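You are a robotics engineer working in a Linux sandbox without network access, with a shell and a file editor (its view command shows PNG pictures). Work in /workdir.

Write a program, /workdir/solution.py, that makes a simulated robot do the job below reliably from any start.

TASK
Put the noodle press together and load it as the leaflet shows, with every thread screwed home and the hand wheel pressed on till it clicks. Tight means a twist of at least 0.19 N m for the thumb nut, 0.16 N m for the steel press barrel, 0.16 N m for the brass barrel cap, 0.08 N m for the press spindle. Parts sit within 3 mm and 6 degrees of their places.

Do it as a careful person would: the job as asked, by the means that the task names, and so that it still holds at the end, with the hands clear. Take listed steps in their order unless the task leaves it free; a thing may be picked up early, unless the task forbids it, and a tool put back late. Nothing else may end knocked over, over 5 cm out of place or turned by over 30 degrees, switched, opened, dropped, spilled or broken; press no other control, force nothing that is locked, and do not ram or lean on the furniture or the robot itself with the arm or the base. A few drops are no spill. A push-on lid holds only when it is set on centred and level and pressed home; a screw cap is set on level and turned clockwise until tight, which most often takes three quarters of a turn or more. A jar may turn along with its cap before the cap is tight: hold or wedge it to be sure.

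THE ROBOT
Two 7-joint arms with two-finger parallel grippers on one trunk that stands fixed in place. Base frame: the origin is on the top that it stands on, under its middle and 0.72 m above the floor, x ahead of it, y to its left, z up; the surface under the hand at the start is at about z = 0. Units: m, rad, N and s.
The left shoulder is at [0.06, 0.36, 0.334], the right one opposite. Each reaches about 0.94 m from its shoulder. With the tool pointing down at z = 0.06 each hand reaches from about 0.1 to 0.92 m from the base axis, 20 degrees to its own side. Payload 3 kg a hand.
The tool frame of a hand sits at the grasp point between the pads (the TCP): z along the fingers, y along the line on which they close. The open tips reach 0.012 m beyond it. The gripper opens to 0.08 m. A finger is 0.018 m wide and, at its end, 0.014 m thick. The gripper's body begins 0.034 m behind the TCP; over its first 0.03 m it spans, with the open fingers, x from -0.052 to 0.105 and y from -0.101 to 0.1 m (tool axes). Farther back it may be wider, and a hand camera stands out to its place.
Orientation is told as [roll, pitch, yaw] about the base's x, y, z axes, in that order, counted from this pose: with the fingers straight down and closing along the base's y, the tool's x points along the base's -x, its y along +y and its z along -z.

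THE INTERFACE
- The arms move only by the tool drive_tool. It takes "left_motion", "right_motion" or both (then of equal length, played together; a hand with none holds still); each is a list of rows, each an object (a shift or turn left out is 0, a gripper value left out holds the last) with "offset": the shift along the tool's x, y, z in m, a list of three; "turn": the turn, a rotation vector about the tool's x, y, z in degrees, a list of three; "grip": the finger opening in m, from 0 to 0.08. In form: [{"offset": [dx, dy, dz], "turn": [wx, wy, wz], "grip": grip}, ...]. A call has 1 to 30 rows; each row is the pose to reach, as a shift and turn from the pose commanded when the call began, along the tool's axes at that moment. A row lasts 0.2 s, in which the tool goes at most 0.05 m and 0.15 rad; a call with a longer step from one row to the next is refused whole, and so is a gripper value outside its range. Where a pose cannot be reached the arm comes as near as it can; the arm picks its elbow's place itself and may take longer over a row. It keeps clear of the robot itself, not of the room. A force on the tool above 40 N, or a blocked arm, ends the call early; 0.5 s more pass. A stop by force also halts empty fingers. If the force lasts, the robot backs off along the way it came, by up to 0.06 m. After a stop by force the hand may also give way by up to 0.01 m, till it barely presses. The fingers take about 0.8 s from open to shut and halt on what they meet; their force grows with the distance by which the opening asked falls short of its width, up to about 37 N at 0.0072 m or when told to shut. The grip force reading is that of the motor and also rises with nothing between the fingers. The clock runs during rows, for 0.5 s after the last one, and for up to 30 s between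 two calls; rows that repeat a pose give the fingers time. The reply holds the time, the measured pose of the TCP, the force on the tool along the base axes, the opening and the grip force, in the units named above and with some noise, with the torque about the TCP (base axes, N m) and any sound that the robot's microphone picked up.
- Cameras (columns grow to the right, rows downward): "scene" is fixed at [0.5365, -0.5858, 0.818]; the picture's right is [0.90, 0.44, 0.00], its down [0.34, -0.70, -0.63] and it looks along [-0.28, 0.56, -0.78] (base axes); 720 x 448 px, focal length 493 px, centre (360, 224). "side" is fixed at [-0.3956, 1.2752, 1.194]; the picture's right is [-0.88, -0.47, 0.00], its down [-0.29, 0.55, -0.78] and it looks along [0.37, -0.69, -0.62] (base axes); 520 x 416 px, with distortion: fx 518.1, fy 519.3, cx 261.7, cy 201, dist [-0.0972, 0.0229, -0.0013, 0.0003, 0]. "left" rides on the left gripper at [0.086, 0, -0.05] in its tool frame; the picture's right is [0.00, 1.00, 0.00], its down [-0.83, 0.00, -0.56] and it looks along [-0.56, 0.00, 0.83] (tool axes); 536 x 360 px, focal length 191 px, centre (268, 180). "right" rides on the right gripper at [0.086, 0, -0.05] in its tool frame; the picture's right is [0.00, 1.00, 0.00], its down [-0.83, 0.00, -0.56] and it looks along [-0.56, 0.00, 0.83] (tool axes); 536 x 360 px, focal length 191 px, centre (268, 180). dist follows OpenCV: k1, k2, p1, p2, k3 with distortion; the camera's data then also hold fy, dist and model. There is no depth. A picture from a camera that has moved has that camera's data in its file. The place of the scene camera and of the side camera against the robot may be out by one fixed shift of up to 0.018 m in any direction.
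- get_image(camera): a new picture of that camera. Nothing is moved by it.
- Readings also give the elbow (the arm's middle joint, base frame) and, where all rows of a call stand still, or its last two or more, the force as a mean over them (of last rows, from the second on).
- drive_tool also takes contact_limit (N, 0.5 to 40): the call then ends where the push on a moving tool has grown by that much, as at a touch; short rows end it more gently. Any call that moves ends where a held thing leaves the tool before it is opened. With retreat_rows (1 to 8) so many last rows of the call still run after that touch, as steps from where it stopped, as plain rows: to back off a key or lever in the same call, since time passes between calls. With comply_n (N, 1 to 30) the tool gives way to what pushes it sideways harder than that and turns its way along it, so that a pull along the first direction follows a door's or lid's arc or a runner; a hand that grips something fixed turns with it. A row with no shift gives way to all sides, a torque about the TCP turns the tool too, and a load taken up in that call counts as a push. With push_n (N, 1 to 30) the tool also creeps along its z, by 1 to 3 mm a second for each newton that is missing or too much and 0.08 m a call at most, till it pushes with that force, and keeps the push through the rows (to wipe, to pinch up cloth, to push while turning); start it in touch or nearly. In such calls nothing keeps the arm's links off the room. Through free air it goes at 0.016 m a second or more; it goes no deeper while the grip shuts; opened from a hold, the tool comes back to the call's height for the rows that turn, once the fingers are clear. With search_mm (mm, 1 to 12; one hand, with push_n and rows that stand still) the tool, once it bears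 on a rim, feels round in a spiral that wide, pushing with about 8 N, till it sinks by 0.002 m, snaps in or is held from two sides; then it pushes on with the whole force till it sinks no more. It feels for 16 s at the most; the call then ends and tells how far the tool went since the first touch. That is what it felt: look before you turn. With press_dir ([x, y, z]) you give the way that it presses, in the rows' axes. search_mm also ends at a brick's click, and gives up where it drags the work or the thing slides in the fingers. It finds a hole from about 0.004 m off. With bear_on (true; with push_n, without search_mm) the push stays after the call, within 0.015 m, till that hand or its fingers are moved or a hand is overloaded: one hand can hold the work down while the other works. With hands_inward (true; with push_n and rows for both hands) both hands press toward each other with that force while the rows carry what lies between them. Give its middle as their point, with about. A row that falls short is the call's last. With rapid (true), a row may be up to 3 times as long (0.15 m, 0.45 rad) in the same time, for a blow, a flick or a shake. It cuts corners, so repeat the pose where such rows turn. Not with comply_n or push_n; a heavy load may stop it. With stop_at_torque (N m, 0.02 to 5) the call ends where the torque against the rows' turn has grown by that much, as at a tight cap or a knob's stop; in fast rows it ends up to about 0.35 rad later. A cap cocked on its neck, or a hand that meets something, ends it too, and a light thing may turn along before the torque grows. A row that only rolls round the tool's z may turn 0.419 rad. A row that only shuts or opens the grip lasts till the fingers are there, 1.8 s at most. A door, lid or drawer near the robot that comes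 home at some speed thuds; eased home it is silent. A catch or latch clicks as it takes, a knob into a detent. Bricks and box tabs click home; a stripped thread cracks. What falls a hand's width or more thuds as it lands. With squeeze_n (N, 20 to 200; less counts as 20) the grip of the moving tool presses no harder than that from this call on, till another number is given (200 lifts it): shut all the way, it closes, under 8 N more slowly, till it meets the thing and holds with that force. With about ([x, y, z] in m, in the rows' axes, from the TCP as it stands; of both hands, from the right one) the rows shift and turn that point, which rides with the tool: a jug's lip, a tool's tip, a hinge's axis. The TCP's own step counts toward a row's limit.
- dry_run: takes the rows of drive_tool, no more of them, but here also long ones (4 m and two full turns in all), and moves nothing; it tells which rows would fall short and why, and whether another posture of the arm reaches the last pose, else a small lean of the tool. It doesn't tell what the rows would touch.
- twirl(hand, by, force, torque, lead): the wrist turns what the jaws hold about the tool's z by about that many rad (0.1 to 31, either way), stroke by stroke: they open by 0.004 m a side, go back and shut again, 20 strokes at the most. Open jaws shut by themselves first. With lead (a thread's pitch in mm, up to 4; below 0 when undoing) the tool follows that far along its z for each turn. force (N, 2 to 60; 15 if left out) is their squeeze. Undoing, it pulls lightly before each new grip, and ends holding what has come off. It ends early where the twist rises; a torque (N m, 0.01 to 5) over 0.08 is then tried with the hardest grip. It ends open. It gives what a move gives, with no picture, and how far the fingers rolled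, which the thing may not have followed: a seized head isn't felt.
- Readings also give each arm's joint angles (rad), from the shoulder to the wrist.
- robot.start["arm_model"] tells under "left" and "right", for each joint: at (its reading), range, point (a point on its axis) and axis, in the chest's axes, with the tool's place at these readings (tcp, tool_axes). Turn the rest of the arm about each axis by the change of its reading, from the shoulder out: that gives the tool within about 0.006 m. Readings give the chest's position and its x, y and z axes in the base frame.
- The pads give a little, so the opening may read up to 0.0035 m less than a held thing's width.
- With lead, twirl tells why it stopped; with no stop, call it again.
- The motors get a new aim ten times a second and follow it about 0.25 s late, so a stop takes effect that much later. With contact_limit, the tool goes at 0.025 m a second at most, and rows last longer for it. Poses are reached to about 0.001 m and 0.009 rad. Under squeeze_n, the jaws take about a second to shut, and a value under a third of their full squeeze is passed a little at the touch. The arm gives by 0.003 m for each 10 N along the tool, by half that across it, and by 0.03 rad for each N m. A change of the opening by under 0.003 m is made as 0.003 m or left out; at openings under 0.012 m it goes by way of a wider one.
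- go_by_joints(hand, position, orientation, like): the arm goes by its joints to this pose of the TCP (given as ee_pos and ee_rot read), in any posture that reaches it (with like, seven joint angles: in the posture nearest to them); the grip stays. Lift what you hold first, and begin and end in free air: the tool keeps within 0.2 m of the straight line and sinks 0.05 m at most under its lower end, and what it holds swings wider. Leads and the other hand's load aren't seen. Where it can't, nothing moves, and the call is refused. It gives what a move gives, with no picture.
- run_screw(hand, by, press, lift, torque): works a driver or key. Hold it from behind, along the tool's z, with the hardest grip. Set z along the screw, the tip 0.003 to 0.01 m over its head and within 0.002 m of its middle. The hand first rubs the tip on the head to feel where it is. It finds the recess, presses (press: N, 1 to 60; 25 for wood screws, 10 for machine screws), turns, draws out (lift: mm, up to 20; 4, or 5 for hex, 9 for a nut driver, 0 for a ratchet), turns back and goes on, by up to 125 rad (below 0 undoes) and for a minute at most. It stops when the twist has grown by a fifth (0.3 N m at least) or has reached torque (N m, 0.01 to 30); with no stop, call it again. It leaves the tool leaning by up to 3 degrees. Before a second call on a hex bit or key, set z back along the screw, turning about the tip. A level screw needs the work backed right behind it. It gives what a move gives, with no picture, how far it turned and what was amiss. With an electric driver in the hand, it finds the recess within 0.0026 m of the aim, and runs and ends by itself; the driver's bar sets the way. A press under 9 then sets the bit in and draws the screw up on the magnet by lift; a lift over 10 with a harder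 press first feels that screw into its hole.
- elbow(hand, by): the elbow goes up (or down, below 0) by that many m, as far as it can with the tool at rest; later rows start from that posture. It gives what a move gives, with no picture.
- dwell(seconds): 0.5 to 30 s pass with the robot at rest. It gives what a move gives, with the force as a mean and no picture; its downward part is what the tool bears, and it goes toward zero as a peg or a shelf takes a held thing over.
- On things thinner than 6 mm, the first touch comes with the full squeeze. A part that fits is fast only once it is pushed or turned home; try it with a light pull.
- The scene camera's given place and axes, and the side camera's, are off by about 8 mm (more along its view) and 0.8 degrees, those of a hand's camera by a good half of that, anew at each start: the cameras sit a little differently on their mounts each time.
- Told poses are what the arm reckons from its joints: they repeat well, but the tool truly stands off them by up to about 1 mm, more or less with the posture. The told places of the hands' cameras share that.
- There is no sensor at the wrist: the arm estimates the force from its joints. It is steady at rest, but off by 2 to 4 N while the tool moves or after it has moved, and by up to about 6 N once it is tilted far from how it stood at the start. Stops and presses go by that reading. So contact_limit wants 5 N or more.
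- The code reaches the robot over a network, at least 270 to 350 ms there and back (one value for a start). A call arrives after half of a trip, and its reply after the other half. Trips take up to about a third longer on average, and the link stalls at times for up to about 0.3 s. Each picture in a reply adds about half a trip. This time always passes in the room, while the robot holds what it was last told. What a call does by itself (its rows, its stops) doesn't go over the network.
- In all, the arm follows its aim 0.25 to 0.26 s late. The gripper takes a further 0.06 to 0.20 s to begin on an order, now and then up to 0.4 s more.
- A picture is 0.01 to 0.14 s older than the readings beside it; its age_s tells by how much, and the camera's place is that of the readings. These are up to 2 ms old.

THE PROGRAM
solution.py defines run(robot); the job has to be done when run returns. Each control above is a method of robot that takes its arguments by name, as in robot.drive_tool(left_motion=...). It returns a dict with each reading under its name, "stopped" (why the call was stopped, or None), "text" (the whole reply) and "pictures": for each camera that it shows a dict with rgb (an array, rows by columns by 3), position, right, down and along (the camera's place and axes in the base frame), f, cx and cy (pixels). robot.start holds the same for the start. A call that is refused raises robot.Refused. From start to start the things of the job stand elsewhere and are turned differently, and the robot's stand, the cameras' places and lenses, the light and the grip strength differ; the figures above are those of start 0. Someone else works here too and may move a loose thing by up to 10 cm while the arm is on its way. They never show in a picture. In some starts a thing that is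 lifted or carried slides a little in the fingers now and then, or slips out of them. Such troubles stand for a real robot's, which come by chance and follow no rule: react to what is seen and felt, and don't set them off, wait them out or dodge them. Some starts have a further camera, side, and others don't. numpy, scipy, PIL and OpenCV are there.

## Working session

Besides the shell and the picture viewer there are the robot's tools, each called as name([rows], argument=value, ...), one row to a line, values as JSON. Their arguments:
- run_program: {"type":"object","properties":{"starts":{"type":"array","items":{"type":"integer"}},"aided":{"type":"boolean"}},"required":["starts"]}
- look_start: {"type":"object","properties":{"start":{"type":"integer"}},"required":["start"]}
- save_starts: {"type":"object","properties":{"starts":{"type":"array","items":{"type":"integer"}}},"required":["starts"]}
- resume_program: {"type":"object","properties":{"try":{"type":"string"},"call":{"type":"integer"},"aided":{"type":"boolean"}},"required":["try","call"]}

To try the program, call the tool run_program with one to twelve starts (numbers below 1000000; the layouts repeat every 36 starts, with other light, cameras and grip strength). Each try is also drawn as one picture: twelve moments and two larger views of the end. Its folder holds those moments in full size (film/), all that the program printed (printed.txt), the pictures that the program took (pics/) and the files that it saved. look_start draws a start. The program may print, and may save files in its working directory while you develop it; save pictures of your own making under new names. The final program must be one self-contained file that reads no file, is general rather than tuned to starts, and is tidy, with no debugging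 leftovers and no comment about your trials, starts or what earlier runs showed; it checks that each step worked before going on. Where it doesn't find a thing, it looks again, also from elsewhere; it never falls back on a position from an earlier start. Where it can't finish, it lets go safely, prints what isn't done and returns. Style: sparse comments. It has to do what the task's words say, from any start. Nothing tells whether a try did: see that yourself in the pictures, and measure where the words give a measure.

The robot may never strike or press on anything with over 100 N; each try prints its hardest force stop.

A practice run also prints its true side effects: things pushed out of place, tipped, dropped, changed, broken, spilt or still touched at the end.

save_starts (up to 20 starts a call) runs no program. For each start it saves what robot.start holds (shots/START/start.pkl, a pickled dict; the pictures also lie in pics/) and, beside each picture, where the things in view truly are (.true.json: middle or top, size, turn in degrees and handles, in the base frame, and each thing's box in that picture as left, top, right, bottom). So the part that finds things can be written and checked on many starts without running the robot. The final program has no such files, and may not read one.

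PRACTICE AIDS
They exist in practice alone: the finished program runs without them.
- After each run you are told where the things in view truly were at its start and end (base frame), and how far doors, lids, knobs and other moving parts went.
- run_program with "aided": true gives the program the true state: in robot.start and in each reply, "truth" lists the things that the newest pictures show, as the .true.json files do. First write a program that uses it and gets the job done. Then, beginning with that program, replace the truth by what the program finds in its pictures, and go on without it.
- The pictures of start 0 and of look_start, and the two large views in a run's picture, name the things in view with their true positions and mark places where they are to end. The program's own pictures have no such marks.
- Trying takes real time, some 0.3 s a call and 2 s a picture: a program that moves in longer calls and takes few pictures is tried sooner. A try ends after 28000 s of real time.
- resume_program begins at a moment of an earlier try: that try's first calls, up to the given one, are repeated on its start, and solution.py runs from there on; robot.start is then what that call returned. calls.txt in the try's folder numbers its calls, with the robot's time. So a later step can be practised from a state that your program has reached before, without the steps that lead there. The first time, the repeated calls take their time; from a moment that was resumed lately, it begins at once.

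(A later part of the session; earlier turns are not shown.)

```bash
cd /workdir && sed -n 1,240p dev/job.py
```

```text
# For each part: the height and width at which it is gripped; the heights of its foot above what carries it when it
# first can touch, when it is let go and when it is home; and for a thread its pitch in mm and the twist to give it.
Part = namedtuple('Part', 'title grip width support entry stop home pitch twist', defaults=(0, 0))
PARTS = {
    'dish': Part('catch dish', 0.024, 0.0065, 'base', 0.0132, 0.01, 0.01),
    'leg': Part('leg', 0.057, 0.014, 'base', 0.03, 0.01, 0.01),
    'bridge': Part('bridge', 0.023, 0.051, 'base', 0.0955, 0.074, 0.074),
    'nut': Part('thumb nut', 0.0145, 0.026, 'bridge', 0.0215, 0.0175, 0.0095, 1.25, 0.28),
    'die': Part('die', 0.0145, 0.044, 'bridge', 0.0195, 0.0175, 0.0095),
    'ring': Part('seal ring', 0.015, 0.0055, 'bridge', 0.0195, 0.0175, 0.0175),
    'barrel': Part('barrel', 0.052, 0.045, 'bridge', 0.0195, 0.0166, 0.012, 1.5, 0.26),
    'dough': Part('dough', 0.034, 0.034, 'barrel', 0.064, 0.045, 0.0065),
    'piston': Part('piston', 0.0265, 0.016, 'barrel', 0.064, 0.052, 0.04),
    'cap': Part('barrel cap', 0.0145, 0.054, 'barrel', 0.064, 0.0583, 0.0542, 1.5, 0.26),
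    'spindle': Part('spindle', 0.046, 0.024, 'cap', 0.026, 0.0203, 0.0105, 2.5, 0.13),
    'wheel': Part('hand wheel', 0.0145, 0.053, 'cap', 0.0695, 0.06, 0.0581),
}
STEPS = (('dish', 0), ('leg', -1), ('leg', 1), ('bridge', 0), ('nut', -1), ('nut', 1), ('die', 0), ('ring', 0),
         ('barrel', 0), ('dough', 0), ('piston', 0), ('cap', 0), ('spindle', 0), ('wheel', 0))
# Parts that are pinched by their wall: its radius and slant. Parts of another width below some height: both of these.
WALLS = {'dish': (0.044, 0.47), 'ring': (0.0198, 0)}
WAISTS = {'spindle': (0.033, 0.0114), 'piston': (0.021, 0.036), 'barrel': (0.035, 0.058)}
SOFT = {'dough': (0.035, 0.032, 0.032)}
TILTS = (0, 0.3, -0.4, 0.5, 0.7, 0.85, 1.0)
PATIENCE = 8


def raised(thing):
    return thing.p[2] > 0.0075 and thing.tilt < 0.55


def tips(R):
    """How far the finger tips reach below the TCP."""
    return abs(R[2]) @ [0.011, 0.02, 0.0135]


def pinch(part, p, R):
    """Where fingers that close at a pose meet a part, in its own axes: the middle, the faces' normal and the width."""
    spec, at, across = PARTS[part.name], (p - part.p) @ part.R, R[:, 1] @ part.R
    if abs(across[2]) > 0.8:
        length = part.shape[-1].high[2]
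        return length / 2 * UP, np.sign(across[2]) * UP, length
    across = unit(across * (abs(across) == abs(across).max() if part.name == 'leg' else [1, 1, 0]))
    if part.name in WALLS:
        (radius, slant), side = WALLS[part.name], np.sign(at @ across)
        return side * radius * across + spec.grip * UP, across * np.cos(slant) - side * UP * np.sin(slant), spec.width
    height, width = WAISTS.get(part.name, (-1, 0))
    return at[2] * UP, across, width if at[2] < height else spec.width


def settled(part, p, R):
    """The place and axes, in the tool's, that a part takes when the fingers close on it."""
    middle, normal, _ = pinch(part, p, R)
    axes = Rotation.from_rotvec(np.cross(R.T @ part.R @ normal, [0, 1, 0])).as_matrix() @ R.T @ part.R
    return R.T @ (part.at(middle) - p) * [1, 0, 1] - axes @ middle, axes


def grasps(part, tilts):
    """The hand's poses round a part, for some tilts about the line on which the fingers close, each with its drawback."""
    spec, step = PARTS[part.name], {'piston': 0.012, 'bridge': 0.0085}.get(part.name, 0)
    heading = np.arctan2(part.axis[1], part.axis[0])
    for tilt in tilts:
        lowest = 0.001 + tips(turn(1, tilt))
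        if part.name in WALLS:
            radius, slant = WALLS[part.name]
            for yaw, side, less in product(CIRCLE[::2], (-1, 1), (0, 0.12, 0.32) if slant else (0,)):
                R = part.R @ down(yaw)
                wall = part.at([0, 0, max(spec.grip, lowest)]) + side * R[:, 1] * (radius - 0.009 * less)
                yield wall, lean(side * R[:, 1], slant - less) @ R @ turn(1, tilt), 1.5 * abs(tilt) + 4 * less
        elif not part.lying:
            inverted = part.axis[2] < 0
            p = part.at([0, 0, 0.008 if inverted else max(spec.grip, lowest + step)])
            for yaw in CIRCLE[::6 if part.name == 'leg' else 1]:
                yield np.r_[p[:2], max(p[2], lowest)], part.R @ turn(1, np.pi * inverted) @ down(yaw) @ turn(1, tilt), 1.5 * abs(tilt)
        else:
            places = (((0.042, 0, 0), (0.048, 0, 2), (0.022, 0, 3), (0.0295, np.pi / 2, 3)) if part.name == 'spindle' else
                      ((0.008 if part.tilt > 2 else 0.026 if part.name in SOFT else max(spec.grip, 0.0175 + step), 0, 0),))
            for (along, across, drawback), flip in product(places, (0, np.pi)):
                p = part.at([0, 0, along])
                yield np.r_[p[:2], max(p[2], lowest + 0.001)], down(heading + across + flip) @ turn(1, tilt), drawback + 0.5 * abs(tilt)


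class Job(Bench):
    """Builds the press, one part after another."""

    def __init__(self, robot):
        super().__init__(robot)
        self.done, self.side, self.goal, self.tight, self.fast = [], 0, None, False, False

    def seat(self, part, height):
        """The part as it would stand over its place in the press."""
        support = self.named(PARTS[part.name].support)
        return Thing(part.name, support.at([self.side * SPAN, 0, height]), turn(2, support.yaw))

    def offset(self, part):
        """How far a part is from its home: sideways and upward."""
        away = part.p - self.seat(part, PARTS[part.name].home).p
        return np.linalg.norm(away[:2]), away[2]

    def placings(self, arm, part, hold, goal):
        """The ranked ways in which a hand with some hold on a part can bring it to a goal.

        A part that the hand cannot hold quite as it is to rest is set down on one edge and left to tip.
        """
        spec, seating, ranked = PARTS[part.name], raised(goal), []
        own = turn(2, -np.arctan2(hold[1][2, 1], hold[1][2, 0]) * goal.lying)
        exact, cloud = goal.R @ own @ hold[1].T, goal.cloud()
        width = pinch(Thing(part.name, *hold), np.zeros(3), np.eye(3))[2]
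        slant = np.arccos(min(-exact[2, 2], 1))
        most = 0.33 if part.name == 'dish' else 0 if seating or part.name == 'leg' else 0.24
        for slack in sorted({min(slant, most * f) for f in (0, 0.4, 0.7, 1)}):
            tip = lean(exact[:, 2], slack) if slack else np.eye(3)
            edge = cloud[(cloud @ tip[2]).argmin()]
            p, R = edge + tip @ (goal.p - exact @ hold[0] - edge), tip @ exact
            drop = 0 if seating else max(tips(R) - p[2], 0)
            if drop < 0.006 and slant - slack < (0.14 if seating and part.name not in ('spindle', 'dish') else 1.05):
                above = spec.entry - spec.stop + 0.03 if seating else 0.04
                yaws = (0,) if goal.lying else CIRCLE[::{'leg': 6, 'bridge': 12}.get(part.name, 1)]
                options = [[(goal.p + turn(2, yaw) @ (p - goal.p) + (z + drop) * UP, turn(2, yaw) @ R) for z in (above, 0.003)] for yaw in yaws]
                ranked += [(cost + 6 * slack + 300 * drop, q, poses) for cost, q, poses in self.rank(arm, options, self.blocks(part), width + PLAY)]
            if ranked and min(x[0] for x in ranked) < 3:
                break
        return ranked

    def takings(self, part, goal, tilts):
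        """The cost of the best way to move a part to a goal, the arm for it and its ranked grasps."""
        best, blocks = (np.inf, None, []), self.blocks(part)
        for arm in self.arms:
            onward, ranked = {}, []
            for p, R, drawback in grasps(part, tilts):
                hold = settled(part, p, R)
                kind = tuple(np.round(np.r_[10 * hold[0], hold[1].ravel() if part.name == 'bridge' else hold[1][:, 2]], 2))
                if onward.get(kind) == np.inf:
                    continue
                for cost, q, poses in self.rank(arm, [[(p + 0.05 * UP, R), (p, R)]], blocks, pinch(part, p, R)[2] + PLAY, 0.003):
                    if kind not in onward:
                        onward[kind] = min([x[0] for x in self.placings(arm, part, hold, goal)], default=np.inf)
                    ranked += [(cost + onward[kind] + drawback, q, poses)] * bool(onward[kind] < np.inf)
            cost = min([x[0] for x in ranked], default=np.inf) + 0.3 * (arm is not self.active)
            best = min(best, (cost, arm, ranked), key=lambda x: x[0])
        return best

    def direct(self, part):
        """As takings, for the way from where a part is straight to its seat."""
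        tilts = (0,) if part.tilt < 0.55 else (0.45, 0.6, 0.75) if part.name == 'spindle' else ()
        return self.takings(part, self.seat(part, PARTS[part.name].stop), tilts)

    def spots(self, part, tilt):
        """Free places on the table for a part at some tilt, each with the cost of going on from there."""
        base, out = self.named('base'), []
        points = np.array([(x, y, 0.004) for x in np.arange(0.12, 0.5, 0.02) for y in base.p[1] + np.arange(-0.4, 0.41, 0.02)])
        room = clearance(self.blocks(part), points[:, None], np.ptp(part.cloud(), axis=0).max() / 2)
        worth = np.minimum(room, 0.045) - 0.1 * np.linalg.norm(points - [0.3, base.p[1] / 3, 0], axis=1)
        worth[(room < 0.012) | (np.linalg.norm(points - part.p, axis=1) < 0.05) & (part is not self.active.held)] = -1
        kept = part.p, part.R
        for _ in range(6):
            if worth.max() > -1:
                point = points[worth.argmax()] * [1, 1, 0]
                worth[np.linalg.norm(points - point, axis=1) < 0.08] = -1
                for yaw in CIRCLE[::3] if 0 < tilt < 180 else CIRCLE[:12:4] if part.name in ANGULAR else (0,):
                    goal = resting(part.name, point, tilt, yaw)
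                    part.p, part.R = goal.p, goal.R
                    if tilt == 0 or part.name == 'spindle':
                        out.append((self.direct(part)[0], goal))
                    else:
                        out.append((self.takings(part, resting(part.name, point), (0.85, -0.4, 1.0))[0] + 4 if tilt < 115 else 18, goal))
        part.p, part.R = kept
        return sorted([x for x in out if x[0] < np.inf], key=lambda x: x[0])

    @staticmethod
    def rests(part):
        """The tilts at which a part may be put down on its way, the nearest to its seat first."""
        side = LIES.get(part.name, (0,))[0]
        return (side,) if part.name == 'spindle' else (0,) if part.tilt < 0.55 else (0, side) if part.tilt < 2 else (side, 180)

    def take(self, part, aside=False):
        """Picks a part up so that it can go to its seat, or else to a better place or rest on the table."""
        self.goal = self.seat(part, PARTS[part.name].stop) if not aside else None
        cost, arm, ranked = (np.inf, None, []) if aside else self.direct(part)
        for tilt in self.rests(part):
            for later, goal in self.spots(part, tilt) if cost > 7 and not (ranked and tilt != self.rests(part)[0]) else ():
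                if cost < max(later + 2, 7):
                    break
                way = self.takings(part, goal, TILTS)
                if max(way[0], later) + 2 < cost:
                    (_, arm, ranked), cost, self.goal = way, max(way[0], later) + 2, goal
        if not ranked:
            part.sure = False
            raise Setback('no hand can take it where it lies')
        p, R, moved = self.approach(arm, part, ranked)
        if moved:
            return
        width = pinch(part, p, R)[2]
        arm.grip(width + PLAY)
        arm.move(p + 0.025 * UP, R)
        if not arm.lower(p, R):
            arm.line(arm.p + 0.04 * UP)
            raise Setback('the fingers met something on their way down')
        if self.last['stopped']:
            arm.line(arm.p + 0.001 * UP, R)
        for opening in SOFT.get(part.name, (0,)):
            arm.grip(opening)
        if abs(arm.opening - width + 0.001) > min(0.005, width / 2):
            arm.grip(max(arm.opening, width) + PLAY)
            arm.line(arm.p + 0.05 * UP)
            raise Setback('the fingers did not close on it')
        arm.carry(part, *settled(part, arm.p, arm.R))
        arm.move(arm.p + 0.045 * UP, speed=0.08, rest=1)
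        self.feel(arm, self.look(arm))

    def approach(self, arm, part, ranked):
        """Goes above a grasp and measures the part from there; gives the grasp anew, and whether it is much changed."""
        p, R = self.go(arm, ranked, 0.08)[1]
        before, views = Thing(part.name, part.p, part.R), self.sight(arm)
        for radius, least in ((0.006, 0.75), (0.016, 0.5))[int(part.lying):]:
            if self.refit(part, views, radius) > least:
                angle = np.arctan2(*(part.R @ before.R.T)[1::-1, 0])
                place = part.at((p - before.p) @ before.R) if part.lying else part.p + turn(2, angle) @ (p - before.p)
                return place, turn(2, angle) @ R, np.linalg.norm(place - p) > 0.006 or abs(angle) > 0.15
            part.p, part.R = before.p, before.R
        part.sure = False
        raise Setback('it was not where it had been')

    def feel(self, arm, view):
        """Measures whether the held part has slid down in the fingers, or is gone."""
        part, (x, y, z) = arm.held, view.R.T
        part.p, part.R = view.p + view.R @ arm.hold[0], view.R @ arm.hold[1]
        width, fall = pinch(part, view.p, view.R)[2], unit(y * y[2] - UP)
        steps = np.arange(-4, 31) * 0.0005
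        scores = agreement(part, [view], (), steps[:, None] * fall)
        if scores.max() > 1.25 * scores[abs(steps) < 0.0012].max() + 0.03:
            part.p = part.p + steps[scores.argmax()] * fall
            part.free = np.array([np.r_[0.001 * fall, 0, 0, 0], np.r_[0, 0, 0, 0.01 * y]])
            adjust([part], [view])
        if part.name == 'bridge':
            part.free = np.array([np.r_[0, 0, 0, 0.01 * z], np.r_[0.0002 * x, 0, 0, 0], np.r_[0.0002 * y, 0, 0, 0]])
            adjust([part], [view])
        arm.carry(part, view.R.T @ (part.p - view.p), view.R.T @ part.R)
```

```bash
cd /workdir && sed -n 241,470p dev/job.py
```

```text
        part.free = np.diag([0.002, 0.002, 0.001, 0, 0, 0])[:3]
        adjust([part], [view])
        score = likeness(part, [view])
        if score < 0.55 and (part.name in SOFT or arm.opening < width - min(0.004, 0.6 * width)):
            arm.lose()
        return score

    def deliver(self, arm):
        """Brings the held part to its goal, or else to a free place on the table, and lets go of it there."""
        part, spec = arm.held, PARTS[arm.held.name]
        ranked = self.placings(arm, part, arm.hold, self.goal) if self.goal else []
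        for tilt in (0, *LIES.get(part.name, ()))[part.name == 'spindle':]:
            for _, goal in self.spots(part, tilt) if not ranked else ():
                if not ranked:
                    self.goal, ranked = goal, self.placings(arm, part, arm.hold, goal)
        goal, self.goal = self.goal, None
        p, R = self.go(arm, ranked)[1]
        wanted = Thing(part.name, p - 0.003 * UP + R @ arm.hold[0], R @ arm.hold[1])
        views = self.sight(arm, int(raised(goal) and part.name not in WALLS))
        self.feel(arm, views[0])
        if raised(goal):
            part.p = part.p + UP
            self.refit(self.named(spec.support), views, 0.003)
            seat = self.seat(part, spec.stop)
            wanted.moved(np.r_[seat.p - goal.p, wrap(seat.yaw - goal.yaw) * UP])
        R = wanted.R @ arm.hold[1].T
        p = wanted.p - R @ arm.hold[0]
        if raised(goal) and part.name != 'dish':
            self.insert(arm, p, R)
        else:
            arm.move(p + 0.008 * UP, R, speed=0.06, rest=1)
            arm.line(p - 0.001 * UP, R, speed=0.01, contact_limit=6, rest=1)
        if part.name == 'wheel' and raised(goal):
            self.press(arm)
        part.p, part.R = goal.p, goal.R if goal.lying or goal.tilt > 2 else turn(2, wanted.yaw)
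        arm.carry(None)
        arm.grip(arm.opening + PLAY)
        self.inspect(arm, part)

    def insert(self, arm, p, R):
        """Lowers the held part into its seat, trying beside the aim where it catches on the rim."""
        spec = PARTS[arm.held.name]
        depth, along = spec.entry - spec.stop, unit(np.cross(R[:, 1], UP))
        rings = [(0, 0)] + [(r, a) for r, angles in ((1, (0, 6, 3, 9)), (1.9, (0, 6, 2, 8, 4, 10)), (2.9, (0, 6))) for a in angles]
        for radius, angle in rings:
            aim = p + radius / 1000 * turn(2, angle * np.pi / 6) @ along
            arm.move(aim + (depth + 0.003) * UP, R, speed=0.06, rest=1)
            arm.line(aim - 0.001 * UP * (arm.held.name not in SOFT), R, speed=0.01, contact_limit=6, rest=1)
            if arm.p[2] - p[2] < min(0.55 * depth, 0.003):
                return
            arm.line(np.r_[arm.p[:2], p[2] + depth + 0.003], R, speed=0.04)
        arm.line(arm.p + 0.03 * UP)
        raise Setback('it would not go in')

    def press(self, arm):
        """Pushes the held wheel down, harder each time, until it clicks."""
        for force in (14, 22, 30):
            self.fast = 'snap' in self.sounds or 'click' in self.sounds
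            if not self.fast:
                arm.play([{}] * 10, push_n=force)
        self.fast = 'snap' in self.sounds or 'click' in self.sounds

    def inspect(self, arm, part):
        """Draws the hand back and measures where the part has come to rest."""
        seated, part.sure = raised(part), False
        arm.line(arm.p - 0.03 * arm.R[:, 2], speed=0.08)
        arm.line(arm.p + (0.06 if part.name == 'dough' else 0.025) * UP, grip=0.03 if part.name == 'dish' else 0.08)
        views = self.sight(arm)
        part.sure = (self.gauge(part, views) if seated else self.refit(part, views, 0.02 if part.lying else 0.008)) > 0.5

    def gauge(self, part, views):
        """Measures how deep a part sits in its seat; gives its likeness there."""
        spec = PARTS[part.name]
        self.refit(self.named(spec.support), views, 0)
        part.p, part.R = self.seat(part, spec.home).p, turn(2, part.yaw)
        heights = np.arange(-0.002, spec.entry - spec.home + 0.003, 0.0005)[:, None] * UP
        part.p = part.p + heights[agreement(part, views, self.around(part), heights).argmax()]
        return self.refit(part, views, 0, True)

    def fasten(self, part):
        """Takes a part that sits on its thread or peg from above, and screws or presses it down."""
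        spec, above = PARTS[part.name], self.offset(part)[1]
        part.R = turn(2, part.yaw)
        options = [[(p + 0.055 * UP, R), (p + 0.001 * UP, R)] for p, R, _ in grasps(part, (0,))]
        arm, ranked = self.choose(options, self.blocks(part), spec.width + PLAY)
        p, R = part.at([0, 0, spec.grip + 0.001]), arm.R
        if arm is not self.active or R[2, 2] > -0.998 or np.linalg.norm((arm.p - p)[:2]) > 0.01:
            p, R, _ = self.approach(arm, part, ranked)
        R = down(np.arctan2(-R[1, 0], -R[0, 0]))
        arm.move(p + 0.025 * UP, R, grip=spec.width + PLAY, rest=3)
        arm.lower(p, R)
        if part.name == 'wheel':
            arm.grip(0)
            self.press(arm)
            arm.grip(spec.width + PLAY)
            self.fast = self.fast or above < 0.0008
        else:
            turns = float(np.clip(above / spec.pitch * 2000 * np.pi + 6, 6, 31))
            reply = self.call('twirl', hand=arm.side, by=turns, force=15, torque=spec.twist, lead=spec.pitch)
            stopped = 'torque asked for' in (reply['stopped'] or '')
            # A thread that is tight from the first stroke on gives no rise in the twist.
            self.fast = self.tight and (stopped or above < 0.0015)
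            self.tight = stopped or self.fast
        self.inspect(arm, part)

    def seek(self, part, views, low, high, least):
        """The poses, best first, at which some views show a part: on the table, the base plate or the rack."""
        known, base = [x for x in self.things if x is not part], self.named('base')
        chart, tilts = Chart(views, low, high), (0, *LIES.get(part.name, ()))
        found = chart.find(part.name, known, tilts, 3, base.p, 0, least)
        if (base.p[:2] > np.array(low[:2]) - 0.05).all() and (base.p[:2] < np.array(high[:2]) + 0.05).all():
            plate = Chart(views, base.p - 0.1, base.p + 0.1).find(part.name, known, tilts, 2, base.p, 0.01, least)
            found += [x for x in plate if (abs((x.middle - base.p) @ base.R)[:2] < base.shape[0].high[:2]).all()]
        if part.name == 'leg':
            fixed = [x for x in known if x.name not in ('leg', 'rack') or x in self.done]
            for rack in chart.find('rack', fixed, near=base.p):
                self.things = [x for x in self.things if x.name != 'rack'] + [rack]
                found += [leg for leg in racked(rack, views) if leg.score > 0.5]
        return sorted(found, key=lambda x: -x.score)

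    def hunt(self, part):
        """Looks for a part at its seat and round the place where it was last known, and then over the whole table."""
        spec, last, seen = PARTS[part.name], part.middle, []
        seat = self.seat(part, spec.home) if any(x.name == spec.support for x in self.things) else None
        self.things = [x for x in self.things if x is not part]
        if seat and np.linalg.norm((last - seat.p)[:2]) < 0.07:
            views, guess = self.peer(seat.middle + (spec.entry - spec.home) * UP), Thing(part.name, seat.p, seat.R)
            guess.score = self.gauge(guess, views) if views else 0
            heights = {max(spec.entry - spec.home + z, 0) for z in (-1, -0.008, 0, 0.008)}
            seen = [guess] if guess.score > 0.75 else perched(seat, heights, views, self.around(seat))
        for wide in (False, True):
            if not seen or seen[0].score < 0.6:
                views = self.survey() if wide else self.overlook(last)
                guesses = self.seek(part, views, *(TABLE if wide else (last - 0.22, last + 0.22)), 0.35) if views else []
                for guess in guesses[:3]:
                    if not seen or seen[0].score < 0.6:
                        self.things.append(guess)
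                        try:
                            views = self.peer(guess.middle)
                        finally:
                            self.things.remove(guess)
                        seen += self.seek(part, views, guess.middle - 0.12, guess.middle + 0.12, 0.5) if views else [guess]
                        if views and max([x.score for x in seen], default=0) < 0.6:
                            seen += perched(guess, (0.002, 0.01), views, self.around(guess))
                        seen.sort(key=lambda x: -x.score)
        if not seen or seen[0].score < 0.5:
            raise Setback('it is nowhere to be seen')
        part.p, part.R, part.sure = seen[0].p, seen[0].R, True
        # Where the rack has been moved, the leg that was found may be the one that was known elsewhere.
        for twin in [x for x in self.things if x.name == part.name and x not in self.done and x.covers(part)]:
            twin.p, twin.sure = last * [1, 1, 0], False
        self.things.append(part)

    def prepare(self):
        """Gets to know the table and the cameras, and moves loose parts off the base plate."""
        for _ in range(PATIENCE):
            try:
                if not self.things:
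                    self.explore()
                for arm in self.arms[::-1]:
                    self.tune(arm)
                plate = self.named('base').blocks()
                for part in [x for x in self.things if x.name in PARTS]:
                    for _ in range(4):
                        if self.active.held:
                            self.deliver(self.active)
                        elif not part.sure:
                            self.hunt(part)
                        elif clearance(plate, part.cloud(), 0) < 0.003:
                            self.take(part, aside=True)
                return
            except Setback as setback:
                print(setback)

    def build(self, name, side):
        """Works at one part until it is home; tells whether it is."""
        spec, self.side, self.sounds, self.shunned = PARTS[name], side, '', []
        self.tight, self.fast, setbacks = False, not spec.pitch and name != 'wheel', 0
        loose = [x for x in self.things if x.name == name and x not in self.done]
        part = min(loose, key=lambda x: self.offset(x)[0] + (not x.sure), default=Thing(name, self.named('base').p))
        part.sure = part.sure and bool(loose)
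        for arm in self.arms:
            arm.failures = 0
        for _ in range(40):
            try:
                aside, above = self.offset(part)
                if self.active.held:
                    self.deliver(self.active)
                elif not part.sure:
                    self.hunt(part)
                elif aside < 0.0025 and part.tilt < 0.09 and -0.004 < above < 0.0025 and self.fast:
                    self.done.append(part)
                    return True
                elif aside < 0.0025 and part.tilt < 0.12 and -0.003 < above < spec.stop - spec.home + 0.002 \
                        and (spec.pitch or name == 'wheel'):
                    self.fasten(part)
                else:
                    self.take(part)
            except Setback as setback:
                print(f'{spec.title}: {setback}')
                setbacks, self.shunned = setbacks + 1, self.shunned + [self.aim] * bool(self.aim)
                if setbacks > PATIENCE:
                    break
        return False

    def finish(self):
        """Sets down whatever is still held and takes both hands away."""
        for arm in sorted(self.arms, key=lambda arm: arm is not self.active):
            for _ in range(3):
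                try:
                    if arm.held:
                        self.goal = None
                        self.deliver(arm)
                    self.park(arm)
                except Setback as setback:
                    print(setback)


def run(robot):
    job, steps = Job(robot), list(STEPS)
    job.prepare()
    while job.things and steps and job.build(*steps[0]):
        steps.pop(0)
    job.finish()
    print('not done: ' + ', '.join(PARTS[name].title for name, _ in steps) if steps else 'the press is built and loaded')
```

```bash
cd /workdir && cat dev/harness.py; cat tmp/st.py tmp/lq.sh tmp/lb.sh tmp/ed.py mk.sh; ls runs | tail -25
```

```text
# ---- dev harness (not part of the final program)
import pickle as _pk, sys as _sys, time as _tm, traceback as _tb
np.set_printoptions(precision=1, suppress=True, linewidth=220)
_LOG = open('log.txt', 'w')
_S = dict(n=0, truth={}, job=None, part=None, states=[])
_NAMES = {'leg': 'press leg', 'dish': 'green catch dish', 'bridge': 'blue press bridge', 'die': 'pierced brass die', 'ring': 'red seal ring',
          'dough': 'rice dough plug', 'piston': 'wooden piston', 'nut': 'thumb nut', 'barrel': 'steel press barrel', 'cap': 'brass barrel cap',
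          'spindle': 'press spindle', 'wheel': 'black hand wheel', 'rack': 'leg rack'}


def _log(*a):
    j = _S['job']
    _LOG.write('%4d %6.1f ' % (_S['n'], j.last['t'] if j else 0) + ' '.join(str(x) for x in a) + '\n'); _LOG.flush()


def _desc(t):
    s = '%s p%s yaw %.1f tilt %.1f' % (t.name, t.p * 1000, np.degrees(t.yaw), np.degrees(np.arccos(np.clip(t.axis[2], -1, 1))))
    c = [x for x in _S.get('seen', []) if x['name'] == _NAMES.get(t.name)]
    if c:
        x = min(c, key=lambda x: np.linalg.norm(np.array(x['centre']) - t.middle))
        s += ' TRUE c%s foot %.0f yaw %s tilt %s' % (np.array(x['centre']) * 1000, x['foot_top_z'][0] * 1000, x['yaw'], x.get('tilt'))
    return s


class _Spy:
    def __init__(s, r): s.r, s.start, s.Refused = r, r.start, r.Refused

    def __getattr__(s, name):
        def f(**k):
            _S['n'] += 1
            try:
                out = getattr(s.r, name)(**k)
            except s.Refused as e:
                _log(name, 'REFUSED', e); raise
            if out.get('truth'): _S['seen'] = out['truth']['things'] if isinstance(out['truth'], dict) else out['truth']
            if name == 'get_image':
                _S['pic'] = _S.get('pic', -1) + 1
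            elif name == 'dry_run':
                if 'every row is in reach' not in out['text']: _log('  dry', out['text'][:260].replace('\n', ' '))
            else:
                h = k.get('hand') or ('left' if 'left_motion' in k else 'right')
                who = [x.name for x in _tb.extract_stack()[:-1] if x.name not in ('call', 'play', 'drive', 'line', 'move', 'lower', '<genexpr>', '_newline', '_newdrive', 'f')][-1]
                extra = ' '.join(x for x in out['text'].split('\n') if x.startswith(('heard', 'stopped', 'note')) or 'short' in x or 'rolled' in x)
                _log('  ', who, h[0], np.array(out[h + '_ee_pos']) * 1000, np.round(np.degrees(out[h + '_ee_rot'])), 'F', np.array(out[h + '_wrist_force']), 'open %.1f %.0fN' % (out[h + '_opening'] * 1000, out[h + '_gripper_force']),
                     'q', np.array(out[h + '_joint angles']) if who in ('travel', 'park') else '', {a: b for a, b in k.items() if 'motion' not in a and a != 'hand'} or '', extra[:300] or out['stopped'] or '')
            return out
        return f


def _wrap(cls, name, before=None, after=None):
    old = getattr(cls, name)

    def new(self, *a, **k):
        if before: before(self, *a, **k)
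        r = old(self, *a, **k)
        if after: after(self, r, *a, **k)
        return r
    setattr(cls, name, new)


def _state(j, tag, views=()):
    _S['states'].append(dict(tag=tag, n=_S['n'], things=[(t.name, t.p.copy(), t.R.copy()) for t in j.things], seen=_S.get('seen'),
                             views=[(v.n, v.side, v.open) for v in views], room=j.room if tag == 'explore' else None,
                             arms={a.side: dict(error=a.lens.error.copy(), grey=a.lens.grey, mount=a.mount, shift=a.shift, skew=a.skew, hold=a.hold, held=a.held and a.held.name) for a in j.arms}))
    if len(_S['states']) % 5 == 0: _pk.dump(_S['states'], open('states.pkl', 'wb'))


def _tag(j, v, arm):
    v.n, v.side, v.open = _S['pic'], arm.side, arm.opening


_wrap(Bench, 'look', after=_tag)
_wrap(Bench, 'explore', after=lambda j, r: (_state(j, 'explore'), [_log('found', _desc(t), '%.2f' % getattr(t, 'score', 0)) for t in j.things], _log('lens', [a.lens.error * 1000 for a in j.arms])))
_wrap(Bench, 'tune', after=lambda j, r, arm: _log('tuned', arm.side, arm.lens.error * 1000, _desc(j.named('base'))))
_wrap(Bench, 'refit', before=lambda j, t, views, *a, **k: _state(j, 'refit ' + t.name, views), after=lambda j, r, t, views, *a, **k: _log('refit %.2f' % r, _desc(t), 'views', [v.n for v in views]))
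_wrap(Job, 'hunt', before=lambda j, t: _log('HUNT', _desc(t)), after=lambda j, r, t: _log('hunted', _desc(t)))
_wrap(Job, 'feel', before=lambda j, arm, view: (_state(j, 'feel', [view]), _S.update(h=arm.hold)),
      after=lambda j, r, arm, view: _log('feel %.2f' % r, 'moved', (arm.hold[0] - _S['h'][0]) * 1000, Rotation.from_matrix(arm.hold[1] @ _S['h'][1].T).as_rotvec(degrees=True), _desc(arm.held), 'view', view.n))
_wrap(Job, 'take', before=lambda j, t, **k: _log('TAKE', _desc(t), k), after=lambda j, r, t, **k: _log('took with', j.active.side, 'goal', _desc(j.goal)[:70], 'hold', j.active.hold[0] * 1000) if j.active.held else _log('take: replan'))
_wrap(Job, 'deliver', before=lambda j, arm: _log('DELIVER', arm.side))
_wrap(Job, 'seek', before=lambda j, t, views, *a: _state(j, 'seek ' + t.name, [v for v in views if hasattr(v, 'n')]), after=lambda j, r, t, views, *a: _log('seek', [(_desc(x)[:60], '%.2f' % x.score) for x in r]))
_wrap(Job, 'fasten', before=lambda j, t: _log('FASTEN', _desc(t), np.array(j.offset(t)) * 1000))
_wrap(Job, 'build', before=lambda j, *a: _log('=== BUILD', a, 'cpu %.0f' % _tm.process_time()))
_line = Arm.line


def _newline(a, p=None, R=None, *x, **k):
    r = _line(a, p, R, *x, **k)
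    if p is not None: _LOG.write('                 miss %s %.1f mrad\n' % ((a.p - p) * 1000, 0 if R is None else angle_between(a.R, R) * 1000))
    return r


Arm.line = _newline
_drive = Arm.drive


def _newdrive(a, poses, *x, **k):
    r = _drive(a, poses, *x, **k)
    if not r and not a.bot.last['stopped']:
        i = min(range(len(poses)), key=lambda i: np.linalg.norm(poses[i][0] - a.p) + 0.1 * angle_between(poses[i][1], a.R))
        _log('drive fell short: nearest row', i, 'of', len(poses), (a.p - poses[i][0]) * 1000, '%.0f mrad' % (1000 * angle_between(poses[i][1], a.R)), a.bot.last['text'][:200].replace('\n', ' '))
    return r


Arm.drive = _newdrive
_print = print


def print(*a):
    _log('!!!', *a)
    if _S.get('said') != a: _print('%d' % _S['n'], *[str(x)[:110] for x in a])
    _S['said'] = a


_init = Bench.__init__


def _newinit(self, robot):
    _init(self, robot); _S['job'] = self


Bench.__init__ = _newinit
_run = run


def run(robot):
    try:
        _run(_Spy(robot))
    except Exception:
        _log(_tb.format_exc()); _print(_tb.format_exc()[-600:])
    _pk.dump(_S['states'], open('states.pkl', 'wb'))
    import resource
    _print('t %.0f cpu %.0f rss %d' % (_S['job'].last['t'], _tm.process_time(), resource.getrusage(0).ru_maxrss / 1000))
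exec(open('/workdir/tmp/dv.py').read())
TN={v:k for k,v in NAMES.items()}
class Run:
    def __init__(s,name):
        s.dir='runs/'+name; s.S=pickle.load(open(s.dir+'/states.pkl','rb'))
        s.pics=sorted([f[:-4] for f in os.listdir(s.dir+'/pics') if f.endswith('.png') and not f.startswith('000')],key=lambda f:int(f.split('_')[0]))
    def pic(s,n):
        f=s.dir+'/pics/'+s.pics[n]; d=json.load(open(f+'.json')); d={k:np.array(v) if isinstance(v,list) else v for k,v in d.items()}
        d['rgb']=np.array(Image.open(f+'.png').convert('RGB')); return d
    def views(s,st):
        out=[]; lenses={}
        for n,side,op in st['views']:
            a=st['arms'][side]; l=lenses.setdefault(side,Lens()); l.error=a['error'].copy(); l.grey=a['grey']
            v=View(s.pic(n),l,a['mount'],op); v.n=n; v.side=side; v.open=op; out.append(v)
        return out
    def things(s,st): return [Thing(*t) for t in st['things']]
    def true(s,st,name,near):
        c=[x for x in st['seen'] if x['name']==TN[name]]
        return min(c,key=lambda x:np.linalg.norm(np.array(x['centre'])-near)) if c else None
#!/bin/sh
# log with joints: RUN FROM TO width
grep -v "^ *miss\|  sight\|  grip" runs/$1/log.txt | awk -v a=$2 -v b=$3 '$1+0>=a && $1+0<=b' | sed 's/F \[[^]]*\]//; s/would fall short: row [0-9, ]*//; s/stopped in row [0-9]* ([a-z]* hand): the force on the tool changed.*/CONTACT/; s/ q  */ q/; s/views .*//; s/; the commanded.*//; s/out of reach, approached as far as the arm can//' | cut -c1-${4:-190} | awk '{ if ($3=="dry") {d++; if (d>2) next} else d=0; print}'
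#!/bin/sh
# brief log: RUN FROM TO width
awk -v a=$2 -v b=$3 '$1+0>=a && $1+0<=b' runs/$1/log.txt | grep -v "^ *miss\|  travel\|  sight\|  roll\|  grip\|  inspect" | sed 's/stopped in row [0-9]* ([a-z]* hand): the force on the tool changed.*/CONTACT/; s/{.contact_limit.: [0-9]*}//; s/ q  */ /; s/views .*//' | cut -c1-${4:-170}
def sub(f,a,b,n=1):
    s=open('/workdir/dev/'+f+'.py').read()
    assert s.count(a)>=1,('missing',f,a)
    assert n==0 or s.count(a)==n,('count',s.count(a),f,a)
    open('/workdir/dev/'+f+'.py','w').write(s.replace(a,b))
#!/bin/sh
cd /workdir; cat dev/kin.py dev/motion.py dev/vision.py dev/shapes.py dev/find.py dev/bench.py dev/job.py ${1:+dev/harness.py} $2 > solution.py; python3 -m py_compile solution.py && wc -l solution.py
024_start21
024_start26
024_start30
024_start4
025_start13
025_start18
025_start2
025_start27
025_start3
025_start34
025_start6
025_start8
026_start13
026_start2
026_start26
027_start42
027_start43
027_start44
027_start45
027_start47
027_start52
027_start58
027_start63
027_start67
027_start70
```

```bash
cd /workdir && grep '!!!' runs/027_start*/log.txt | cut -c1-200; grep -n "HUNT\|hunted\|seek\|!!!\|TAKE\|BUILD" runs/027_start52/log.txt | cut -c1-260
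```

```text
runs/027_start42/log.txt: 145  264.2 !!! it is not in the fingers
runs/027_start42/log.txt: 198  400.6 !!! it was not where it had been
runs/027_start42/log.txt: 229  468.1 !!! catch dish: the left arm was held up on its way
runs/027_start42/log.txt: 351  646.8 !!! bridge: the fingers met something on their way down
runs/027_start42/log.txt: 365  665.1 !!! bridge: the fingers met something on their way down
runs/027_start42/log.txt: 840 1881.3 !!! barrel cap: the left arm found no way
runs/027_start42/log.txt: 949 2179.5 !!! spindle: it was not where it had been
runs/027_start42/log.txt:1101 2564.1 !!! hand wheel: it is not in the fingers
runs/027_start42/log.txt:1174 2700.1 !!! the right arm was held up on its way
runs/027_start42/log.txt:1178 2704.3 !!! the press is built and loaded
runs/027_start43/log.txt: 322  497.5 !!! bridge: it would not go in
runs/027_start43/log.txt: 591 1283.9 !!! seal ring: it is not in the fingers
runs/027_start43/log.txt: 674 1407.2 !!! barrel: it is not in the fingers
runs/027_start43/log.txt:1019 2192.5 !!! the press is built and loaded
runs/027_start44/log.txt: 955 2314.3 !!! the press is built and loaded
runs/027_start45/log.txt: 878 1989.4 !!! the press is built and loaded
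runs/027_start47/log.txt: 129  219.6 !!! catch dish: the left arm was held up on its way
runs/027_start47/log.txt: 266  422.5 !!! bridge: it is not in the fingers
runs/027_start47/log.txt: 948 2112.3 !!! the press is built and loaded
runs/027_start52/log.txt: 136  227.5 !!! catch dish: it was not where it had been
runs/027_start52/log.txt: 153  273.9 !!! catch dish: the left arm was held up on its way
runs/027_start52/log.txt: 220  316.9 !!! catch dish: the left hand could not roll
runs/027_start52/log.txt: 229  323.1 !!! catch dish: the left arm was held up on its way
runs/027_start52/log.txt: 284  430.4 !!! catch dish: the right arm found no way
runs/027_start52/log.txt: 308  487.9 !!! catch dish: the right arm has no way to its rest
runs/027_start52/log.txt: 314  487.9 !!! catch dish: the right arm has no way to its rest
runs/027_start52/log.txt: 320  487.9 !!! catch dish: the right arm has no way to its rest
runs/027_start52/log.txt: 326  487.9 !!! catch dish: the right arm has no way to its rest
runs/027_start52/log.txt: 332  487.9 !!! the right arm has no way to its rest
runs/027_start52/log.txt: 338  487.9 !!! the right arm has no way to its rest
runs/027_start52/log.txt: 344  487.9 !!! the right arm has no way to its rest
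runs/027_start52/log.txt: 344  487.9 !!! not done: catch dish, leg, leg, bridge, thumb nut, thumb nut, die, seal ring, barrel, dough, piston, barrel cap, spindle, hand wheel
runs/027_start58/log.txt: 748 1729.5 !!! spindle: it is not in the fingers
runs/027_start58/log.txt: 792 1816.5 !!! spindle: the fingers met something on their way down
runs/027_start58/log.txt: 803 1859.1 !!! spindle: the fingers met something on their way down
runs/027_start58/log.txt: 814 1901.9 !!! spindle: the fingers met something on their way down
runs/027_start58/log.txt: 825 1944.6 !!! spindle: the fingers met something on their way down
runs/027_start58/log.txt: 835 1995.4 !!! spindle: the right arm found no way
runs/027_start58/log.txt: 835 1995.4 !!! spindle: the right arm has no way to its rest
runs/027_start58/log.txt: 835 1995.4 !!! spindle: the right arm has no way to its rest
runs/027_start58/log.txt: 835 1995.4 !!! spindle: the right arm has no way to its rest
runs/027_start58/log.txt: 835 1995.4 !!! the right arm has no way to its rest
runs/027_start58/log.txt: 835 1995.4 !!! the right arm has no way to its rest
runs/027_start58/log.txt: 835 1995.4 !!! the right arm has no way to its rest
runs/027_start58/log.txt: 835 1995.4 !!! not done: spindle, hand wheel
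runs/027_start63/log.txt: 285  441.4 !!! bridge: it was not where it had been
runs/027_start63/log.txt: 664 1425.4 !!! dough: it is not in the fingers
runs/027_start63/log.txt: 718 1507.1 !!! dough: it is not in the fingers
runs/027_start63/log.txt:1117 2358.1 !!! the press is built and loaded
runs/027_start67/log.txt: 130  219.7 !!! catch dish: the left arm was held up on its way
runs/027_start67/log.txt: 496 1101.1 !!! die: it is not in the fingers
runs/027_start67/log.txt: 562 1201.9 !!! seal ring: the left arm was held up on its way
runs/027_start67/log.txt: 602 1271.3 !!! seal ring: the right arm was held up on its way
runs/027_start67/log.txt:1122 2352.6 !!! the press is built and loaded
runs/027_start70/log.txt: 269  422.5 !!! bridge: it is not in the fingers
runs/027_start70/log.txt: 293  451.8 !!! thumb nut: the fingers met something on their way down
runs/027_start70/log.txt: 307  469.6 !!! thumb nut: the fingers met something on their way down
runs/027_start70/log.txt: 468 1112.8 !!! die: the left arm was held up on its way
runs/027_start70/log.txt: 762 1655.2 !!! barrel cap: it is not in the fingers
runs/027_start70/log.txt:1021 2310.6 !!! the press is built and loaded
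108: 126  207.9 === BUILD ('dish', 0) cpu 44
109: 126  207.9 TAKE dish p[  37.2 -155.2    0. ] yaw 0.0 tilt 0.0 TRUE c[  35. -156.   11.] foot 0 yaw 34.0 tilt 0 {}
120: 136  227.5 !!! catch dish: it was not where it had been
121: 136  227.5 HUNT dish p[  37.2 -155.2    0. ] yaw 0.0 tilt 0.0 TRUE c[  14. -216.   11.] foot 0 yaw 35.0 tilt 0
135: 153  273.9 !!! catch dish: the left arm was held up on its way
136: 153  273.9 HUNT dish p[  37.2 -155.2    0. ] yaw 0.0 tilt 0.0 TRUE c[  14. -216.   11.] foot 0 yaw 35.0 tilt 0
194: 214  303.9 seek [('dish p[  17.2 -218.2    0. ] yaw 0.0 tilt 0.0 TRUE c[  14. -', '0.99')]
199: 220  316.9 !!! catch dish: the left hand could not roll
200: 220  316.9 HUNT dish p[  37.2 -155.2    0. ] yaw 0.0 tilt 0.0 TRUE c[  14. -216.   11.] foot 0 yaw 35.0 tilt 0
210: 229  323.1 !!! catch dish: the left arm was held up on its way
211: 229  323.1 HUNT dish p[  37.2 -155.2    0. ] yaw 0.0 tilt 0.0 TRUE c[  14. -216.   11.] foot 0 yaw 35.0 tilt 0
228: 252  368.8 seek [('dish p[  15.3 -218.2    0. ] yaw 0.0 tilt 0.0 TRUE c[  14. -', '0.96')]
236: 261  384.6 seek [('dish p[  14.3 -217.2    0. ] yaw 0.0 tilt 0.0 TRUE c[  14. -', '1.15')]
237: 261  384.6 hunted dish p[  14.3 -217.2    0. ] yaw 0.0 tilt 0.0 TRUE c[  14. -216.   11.] foot 0 yaw 35.0 tilt 0
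238: 261  384.6 TAKE dish p[  14.3 -217.2    0. ] yaw 0.0 tilt 0.0 TRUE c[  14. -216.   11.] foot 0 yaw 35.0 tilt 0 {}
265: 284  430.4 !!! catch dish: the right arm found no way
288: 302  487.9 TAKE dish p[121.1 -81.4  -0.6] yaw 180.0 tilt 0.0 TRUE c[121. -82.  11.] foot 0 yaw -147.0 tilt 0 {}
295: 308  487.9 !!! catch dish: the right arm has no way to its rest
296: 308  487.9 TAKE dish p[121.1 -81.4  -0.6] yaw 180.0 tilt 0.0 TRUE c[121. -82.  11.] foot 0 yaw -147.0 tilt 0 {}
303: 314  487.9 !!! catch dish: the right arm has no way to its rest
304: 314  487.9 TAKE dish p[121.1 -81.4  -0.6] yaw 180.0 tilt 0.0 TRUE c[121. -82.  11.] foot 0 yaw -147.0 tilt 0 {}
311: 320  487.9 !!! catch dish: the right arm has no way to its rest
312: 320  487.9 TAKE dish p[121.1 -81.4  -0.6] yaw 180.0 tilt 0.0 TRUE c[121. -82.  11.] foot 0 yaw -147.0 tilt 0 {}
319: 326  487.9 !!! catch dish: the right arm has no way to its rest
326: 332  487.9 !!! the right arm has no way to its rest
333: 338  487.9 !!! the right arm has no way to its rest
340: 344  487.9 !!! the right arm has no way to its rest
341: 344  487.9 !!! not done: catch dish, leg, leg, bridge, thumb nut, thumb nut, die, seal ring, barrel, dough, piston, barrel cap, spindle, hand wheel
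```

```bash
cd /workdir && grep -n "HUNT\|hunted\|seek\|!!!\|TAKE\|BUILD\|feel" runs/027_start58/log.txt | tail -42 | cut -c1-330
```

```text
671: 543 1212.9 feel 1.47 moved [0. 0. 0.] [ 0.  0. -0.] barrel p[ 415.6 -206.1   45.9] yaw 0.0 tilt 0.1 TRUE c[ 417. -206.   77.] foot 45 yaw -104.0 tilt 0 view 104
680: 551 1223.7 feel 1.28 moved [-0.  0.  0.] [-0.  0. -0.] barrel p[313.9  98.9 123.3] yaw -43.4 tilt 0.3 TRUE c[315. 100. 155.] foot 123 yaw -147.0 tilt 0 view 105
732: 584 1357.0 === BUILD ('dough', 0) cpu 66
733: 584 1357.0 TAKE dough p[ 232.8 -171.3    0. ] yaw 0.0 tilt 0.0 TRUE c[ 230. -170.   17.] foot 0 yaw 96.0 tilt 0 {}
752: 601 1378.7 feel 1.01 moved [-0. -0.  0.] [ 0.  0. -0.] dough p[ 225.3 -170.4   43.6] yaw 0.0 tilt 0.1 TRUE c[ 229. -170.   62.] foot 45 yaw 96.0 tilt 0 view 115
762: 610 1390.6 feel 1.03 moved [-0. -0.  0.] [0. 0. 0.] dough p[311.4  99.  179.3] yaw 1.4 tilt 0.5 TRUE c[316. 100. 197.] foot 180 yaw 98.0 tilt 1 view 116
780: 621 1406.5 === BUILD ('piston', 0) cpu 67
781: 621 1406.5 TAKE piston p[207.6 106.    0. ] yaw 0.0 tilt 0.0 TRUE c[209. 108.  11.] foot 0 yaw 75.0 tilt 0 {}
797: 636 1433.7 feel 0.90 moved [-0.  0.  0.] [ 0.  0. -0.] piston p[212.1 107.9  43.7] yaw -0.1 tilt 0.2 TRUE c[209. 107.  56.] foot 45 yaw 76.0 tilt 0 view 121
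808: 646 1446.0 feel 0.79 moved [-0. -0. -2.] [-0.   0.1 -0. ] piston p[312.8  99.5 181.7] yaw -13.4 tilt 0.2 TRUE c[312. 100. 191.] foot 180 yaw 62.0 tilt 0 view 122
826: 657 1461.9 === BUILD ('cap', 0) cpu 69
827: 657 1461.9 TAKE cap p[ 254.1 -285.1    0. ] yaw 0.0 tilt 0.0 TRUE c[ 254. -286.   13.] foot 0 yaw 128.0 tilt 0 {}
848: 677 1497.7 feel 1.03 moved [-0. -0.  0.] [-0.  0.  0.] cap p[ 252.7 -285.3   45.1] yaw 0.0 tilt 0.1 TRUE c[ 254. -285.   58.] foot 45 yaw 128.0 tilt 0 view 128
857: 685 1510.4 feel 0.94 moved [-0.  0.  0.] [-0. -0.  0.] cap p[315.1  99.7 180.5] yaw 106.5 tilt 0.1 TRUE c[316. 100. 193.] foot 180 yaw -126.0 tilt 0 view 129
926: 729 1667.0 === BUILD ('spindle', 0) cpu 72
927: 729 1667.0 TAKE spindle p[119.8 155.2   5.6] yaw -162.0 tilt 80.0 TRUE c[ 93. 147.  11.] foot -7 yaw 17.0 tilt 80 {}
947: 748 1729.5 !!! spindle: it is not in the fingers
948: 748 1729.5 HUNT spindle p[121.  156.6   0. ] yaw -162.5 tilt 78.6 TRUE c[ 68. 141.  11.] foot -8 yaw 46.0 tilt 80
968: 771 1745.9 seek [('spindle p[338.6  64.6  27.8] yaw 88.1 tilt 97.0 TRUE c[ 68. ', '1.63'), ('spindle p[ 95.6 149.4   5.6] yaw -162.4 tilt 80.0 TRUE c[ 68', '1.12'), ('spindle p[287.8  52.5  27.8] yaw 105.5 tilt 97.0 TRUE c[ 68.', '0.73'), ('spindle p[264.   29.   17.8] yaw -178.1 tilt 97.0 TRUE c[ 68', '0.69'), ('spindle p[
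973: 777 1760.8 seek [('spindle p[363.   23.9  15.6] yaw 179.2 tilt 80.0 TRUE c[ 68.', '1.21'), ('spindle p[364.7  22.2  17.8] yaw 1.9 tilt 97.0 TRUE c[ 68. 1', '1.10'), ('spindle p[318.8 -27.7  17.8] yaw -86.3 tilt 97.0 TRUE c[ 68.', '0.87'), ('spindle p[359.  174.   15.6] yaw -93.2 tilt 80.0 TRUE c[ 68.', '0.80'), ('spindle p[
974: 777 1760.8 hunted spindle p[363.   23.9  15.6] yaw 179.2 tilt 80.0 TRUE c[ 68. 141.  11.] foot -8 yaw 46.0 tilt 80
975: 777 1760.8 TAKE spindle p[363.   23.9  15.6] yaw 179.2 tilt 80.0 TRUE c[ 68. 141.  11.] foot -8 yaw 46.0 tilt 80 {}
993: 792 1816.5 !!! spindle: the fingers met something on their way down
994: 792 1816.5 TAKE spindle p[360.5  22.8  15.6] yaw 179.1 tilt 80.3 TRUE c[ 68. 141.  11.] foot -8 yaw 46.0 tilt 80 {}
1009: 803 1859.1 !!! spindle: the fingers met something on their way down
1010: 803 1859.1 TAKE spindle p[362.5  22.2  15.6] yaw 177.5 tilt 80.3 TRUE c[ 68. 141.  11.] foot -8 yaw 46.0 tilt 80 {}
1025: 814 1901.9 !!! spindle: the fingers met something on their way down
1026: 814 1901.9 TAKE spindle p[357.8  22.3  15.6] yaw 177.3 tilt 80.3 TRUE c[ 68. 141.  11.] foot -8 yaw 46.0 tilt 80 {}
1041: 825 1944.6 !!! spindle: the fingers met something on their way down
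1042: 825 1944.6 TAKE spindle p[362.2  22.8  15.6] yaw 179.5 tilt 80.4 TRUE c[ 68. 141.  11.] foot -8 yaw 46.0 tilt 80 {}
1052: 835 1995.4 TAKE spindle p[363.5  12.5  15.6] yaw 178.7 tilt 80.8 TRUE c[ 68. 141.  11.] foot -8 yaw 46.0 tilt 80 {}
1053: 835 1995.4 !!! spindle: the right arm found no way
1054: 835 1995.4 TAKE spindle p[363.5  12.5  15.6] yaw 178.7 tilt 80.8 TRUE c[ 68. 141.  11.] foot -8 yaw 46.0 tilt 80 {}
1055: 835 1995.4 !!! spindle: the right arm has no way to its rest
1056: 835 1995.4 TAKE spindle p[363.5  12.5  15.6] yaw 178.7 tilt 80.8 TRUE c[ 68. 141.  11.] foot -8 yaw 46.0 tilt 80 {}
1057: 835 1995.4 !!! spindle: the right arm has no way to its rest
1058: 835 1995.4 TAKE spindle p[363.5  12.5  15.6] yaw 178.7 tilt 80.8 TRUE c[ 68. 141.  11.] foot -8 yaw 46.0 tilt 80 {}
1059: 835 1995.4 !!! spindle: the right arm has no way to its rest
1060: 835 1995.4 !!! the right arm has no way to its rest
1061: 835 1995.4 !!! the right arm has no way to its rest
1062: 835 1995.4 !!! the right arm has no way to its rest
1063: 835 1995.4 !!! not done: spindle, hand wheel
```

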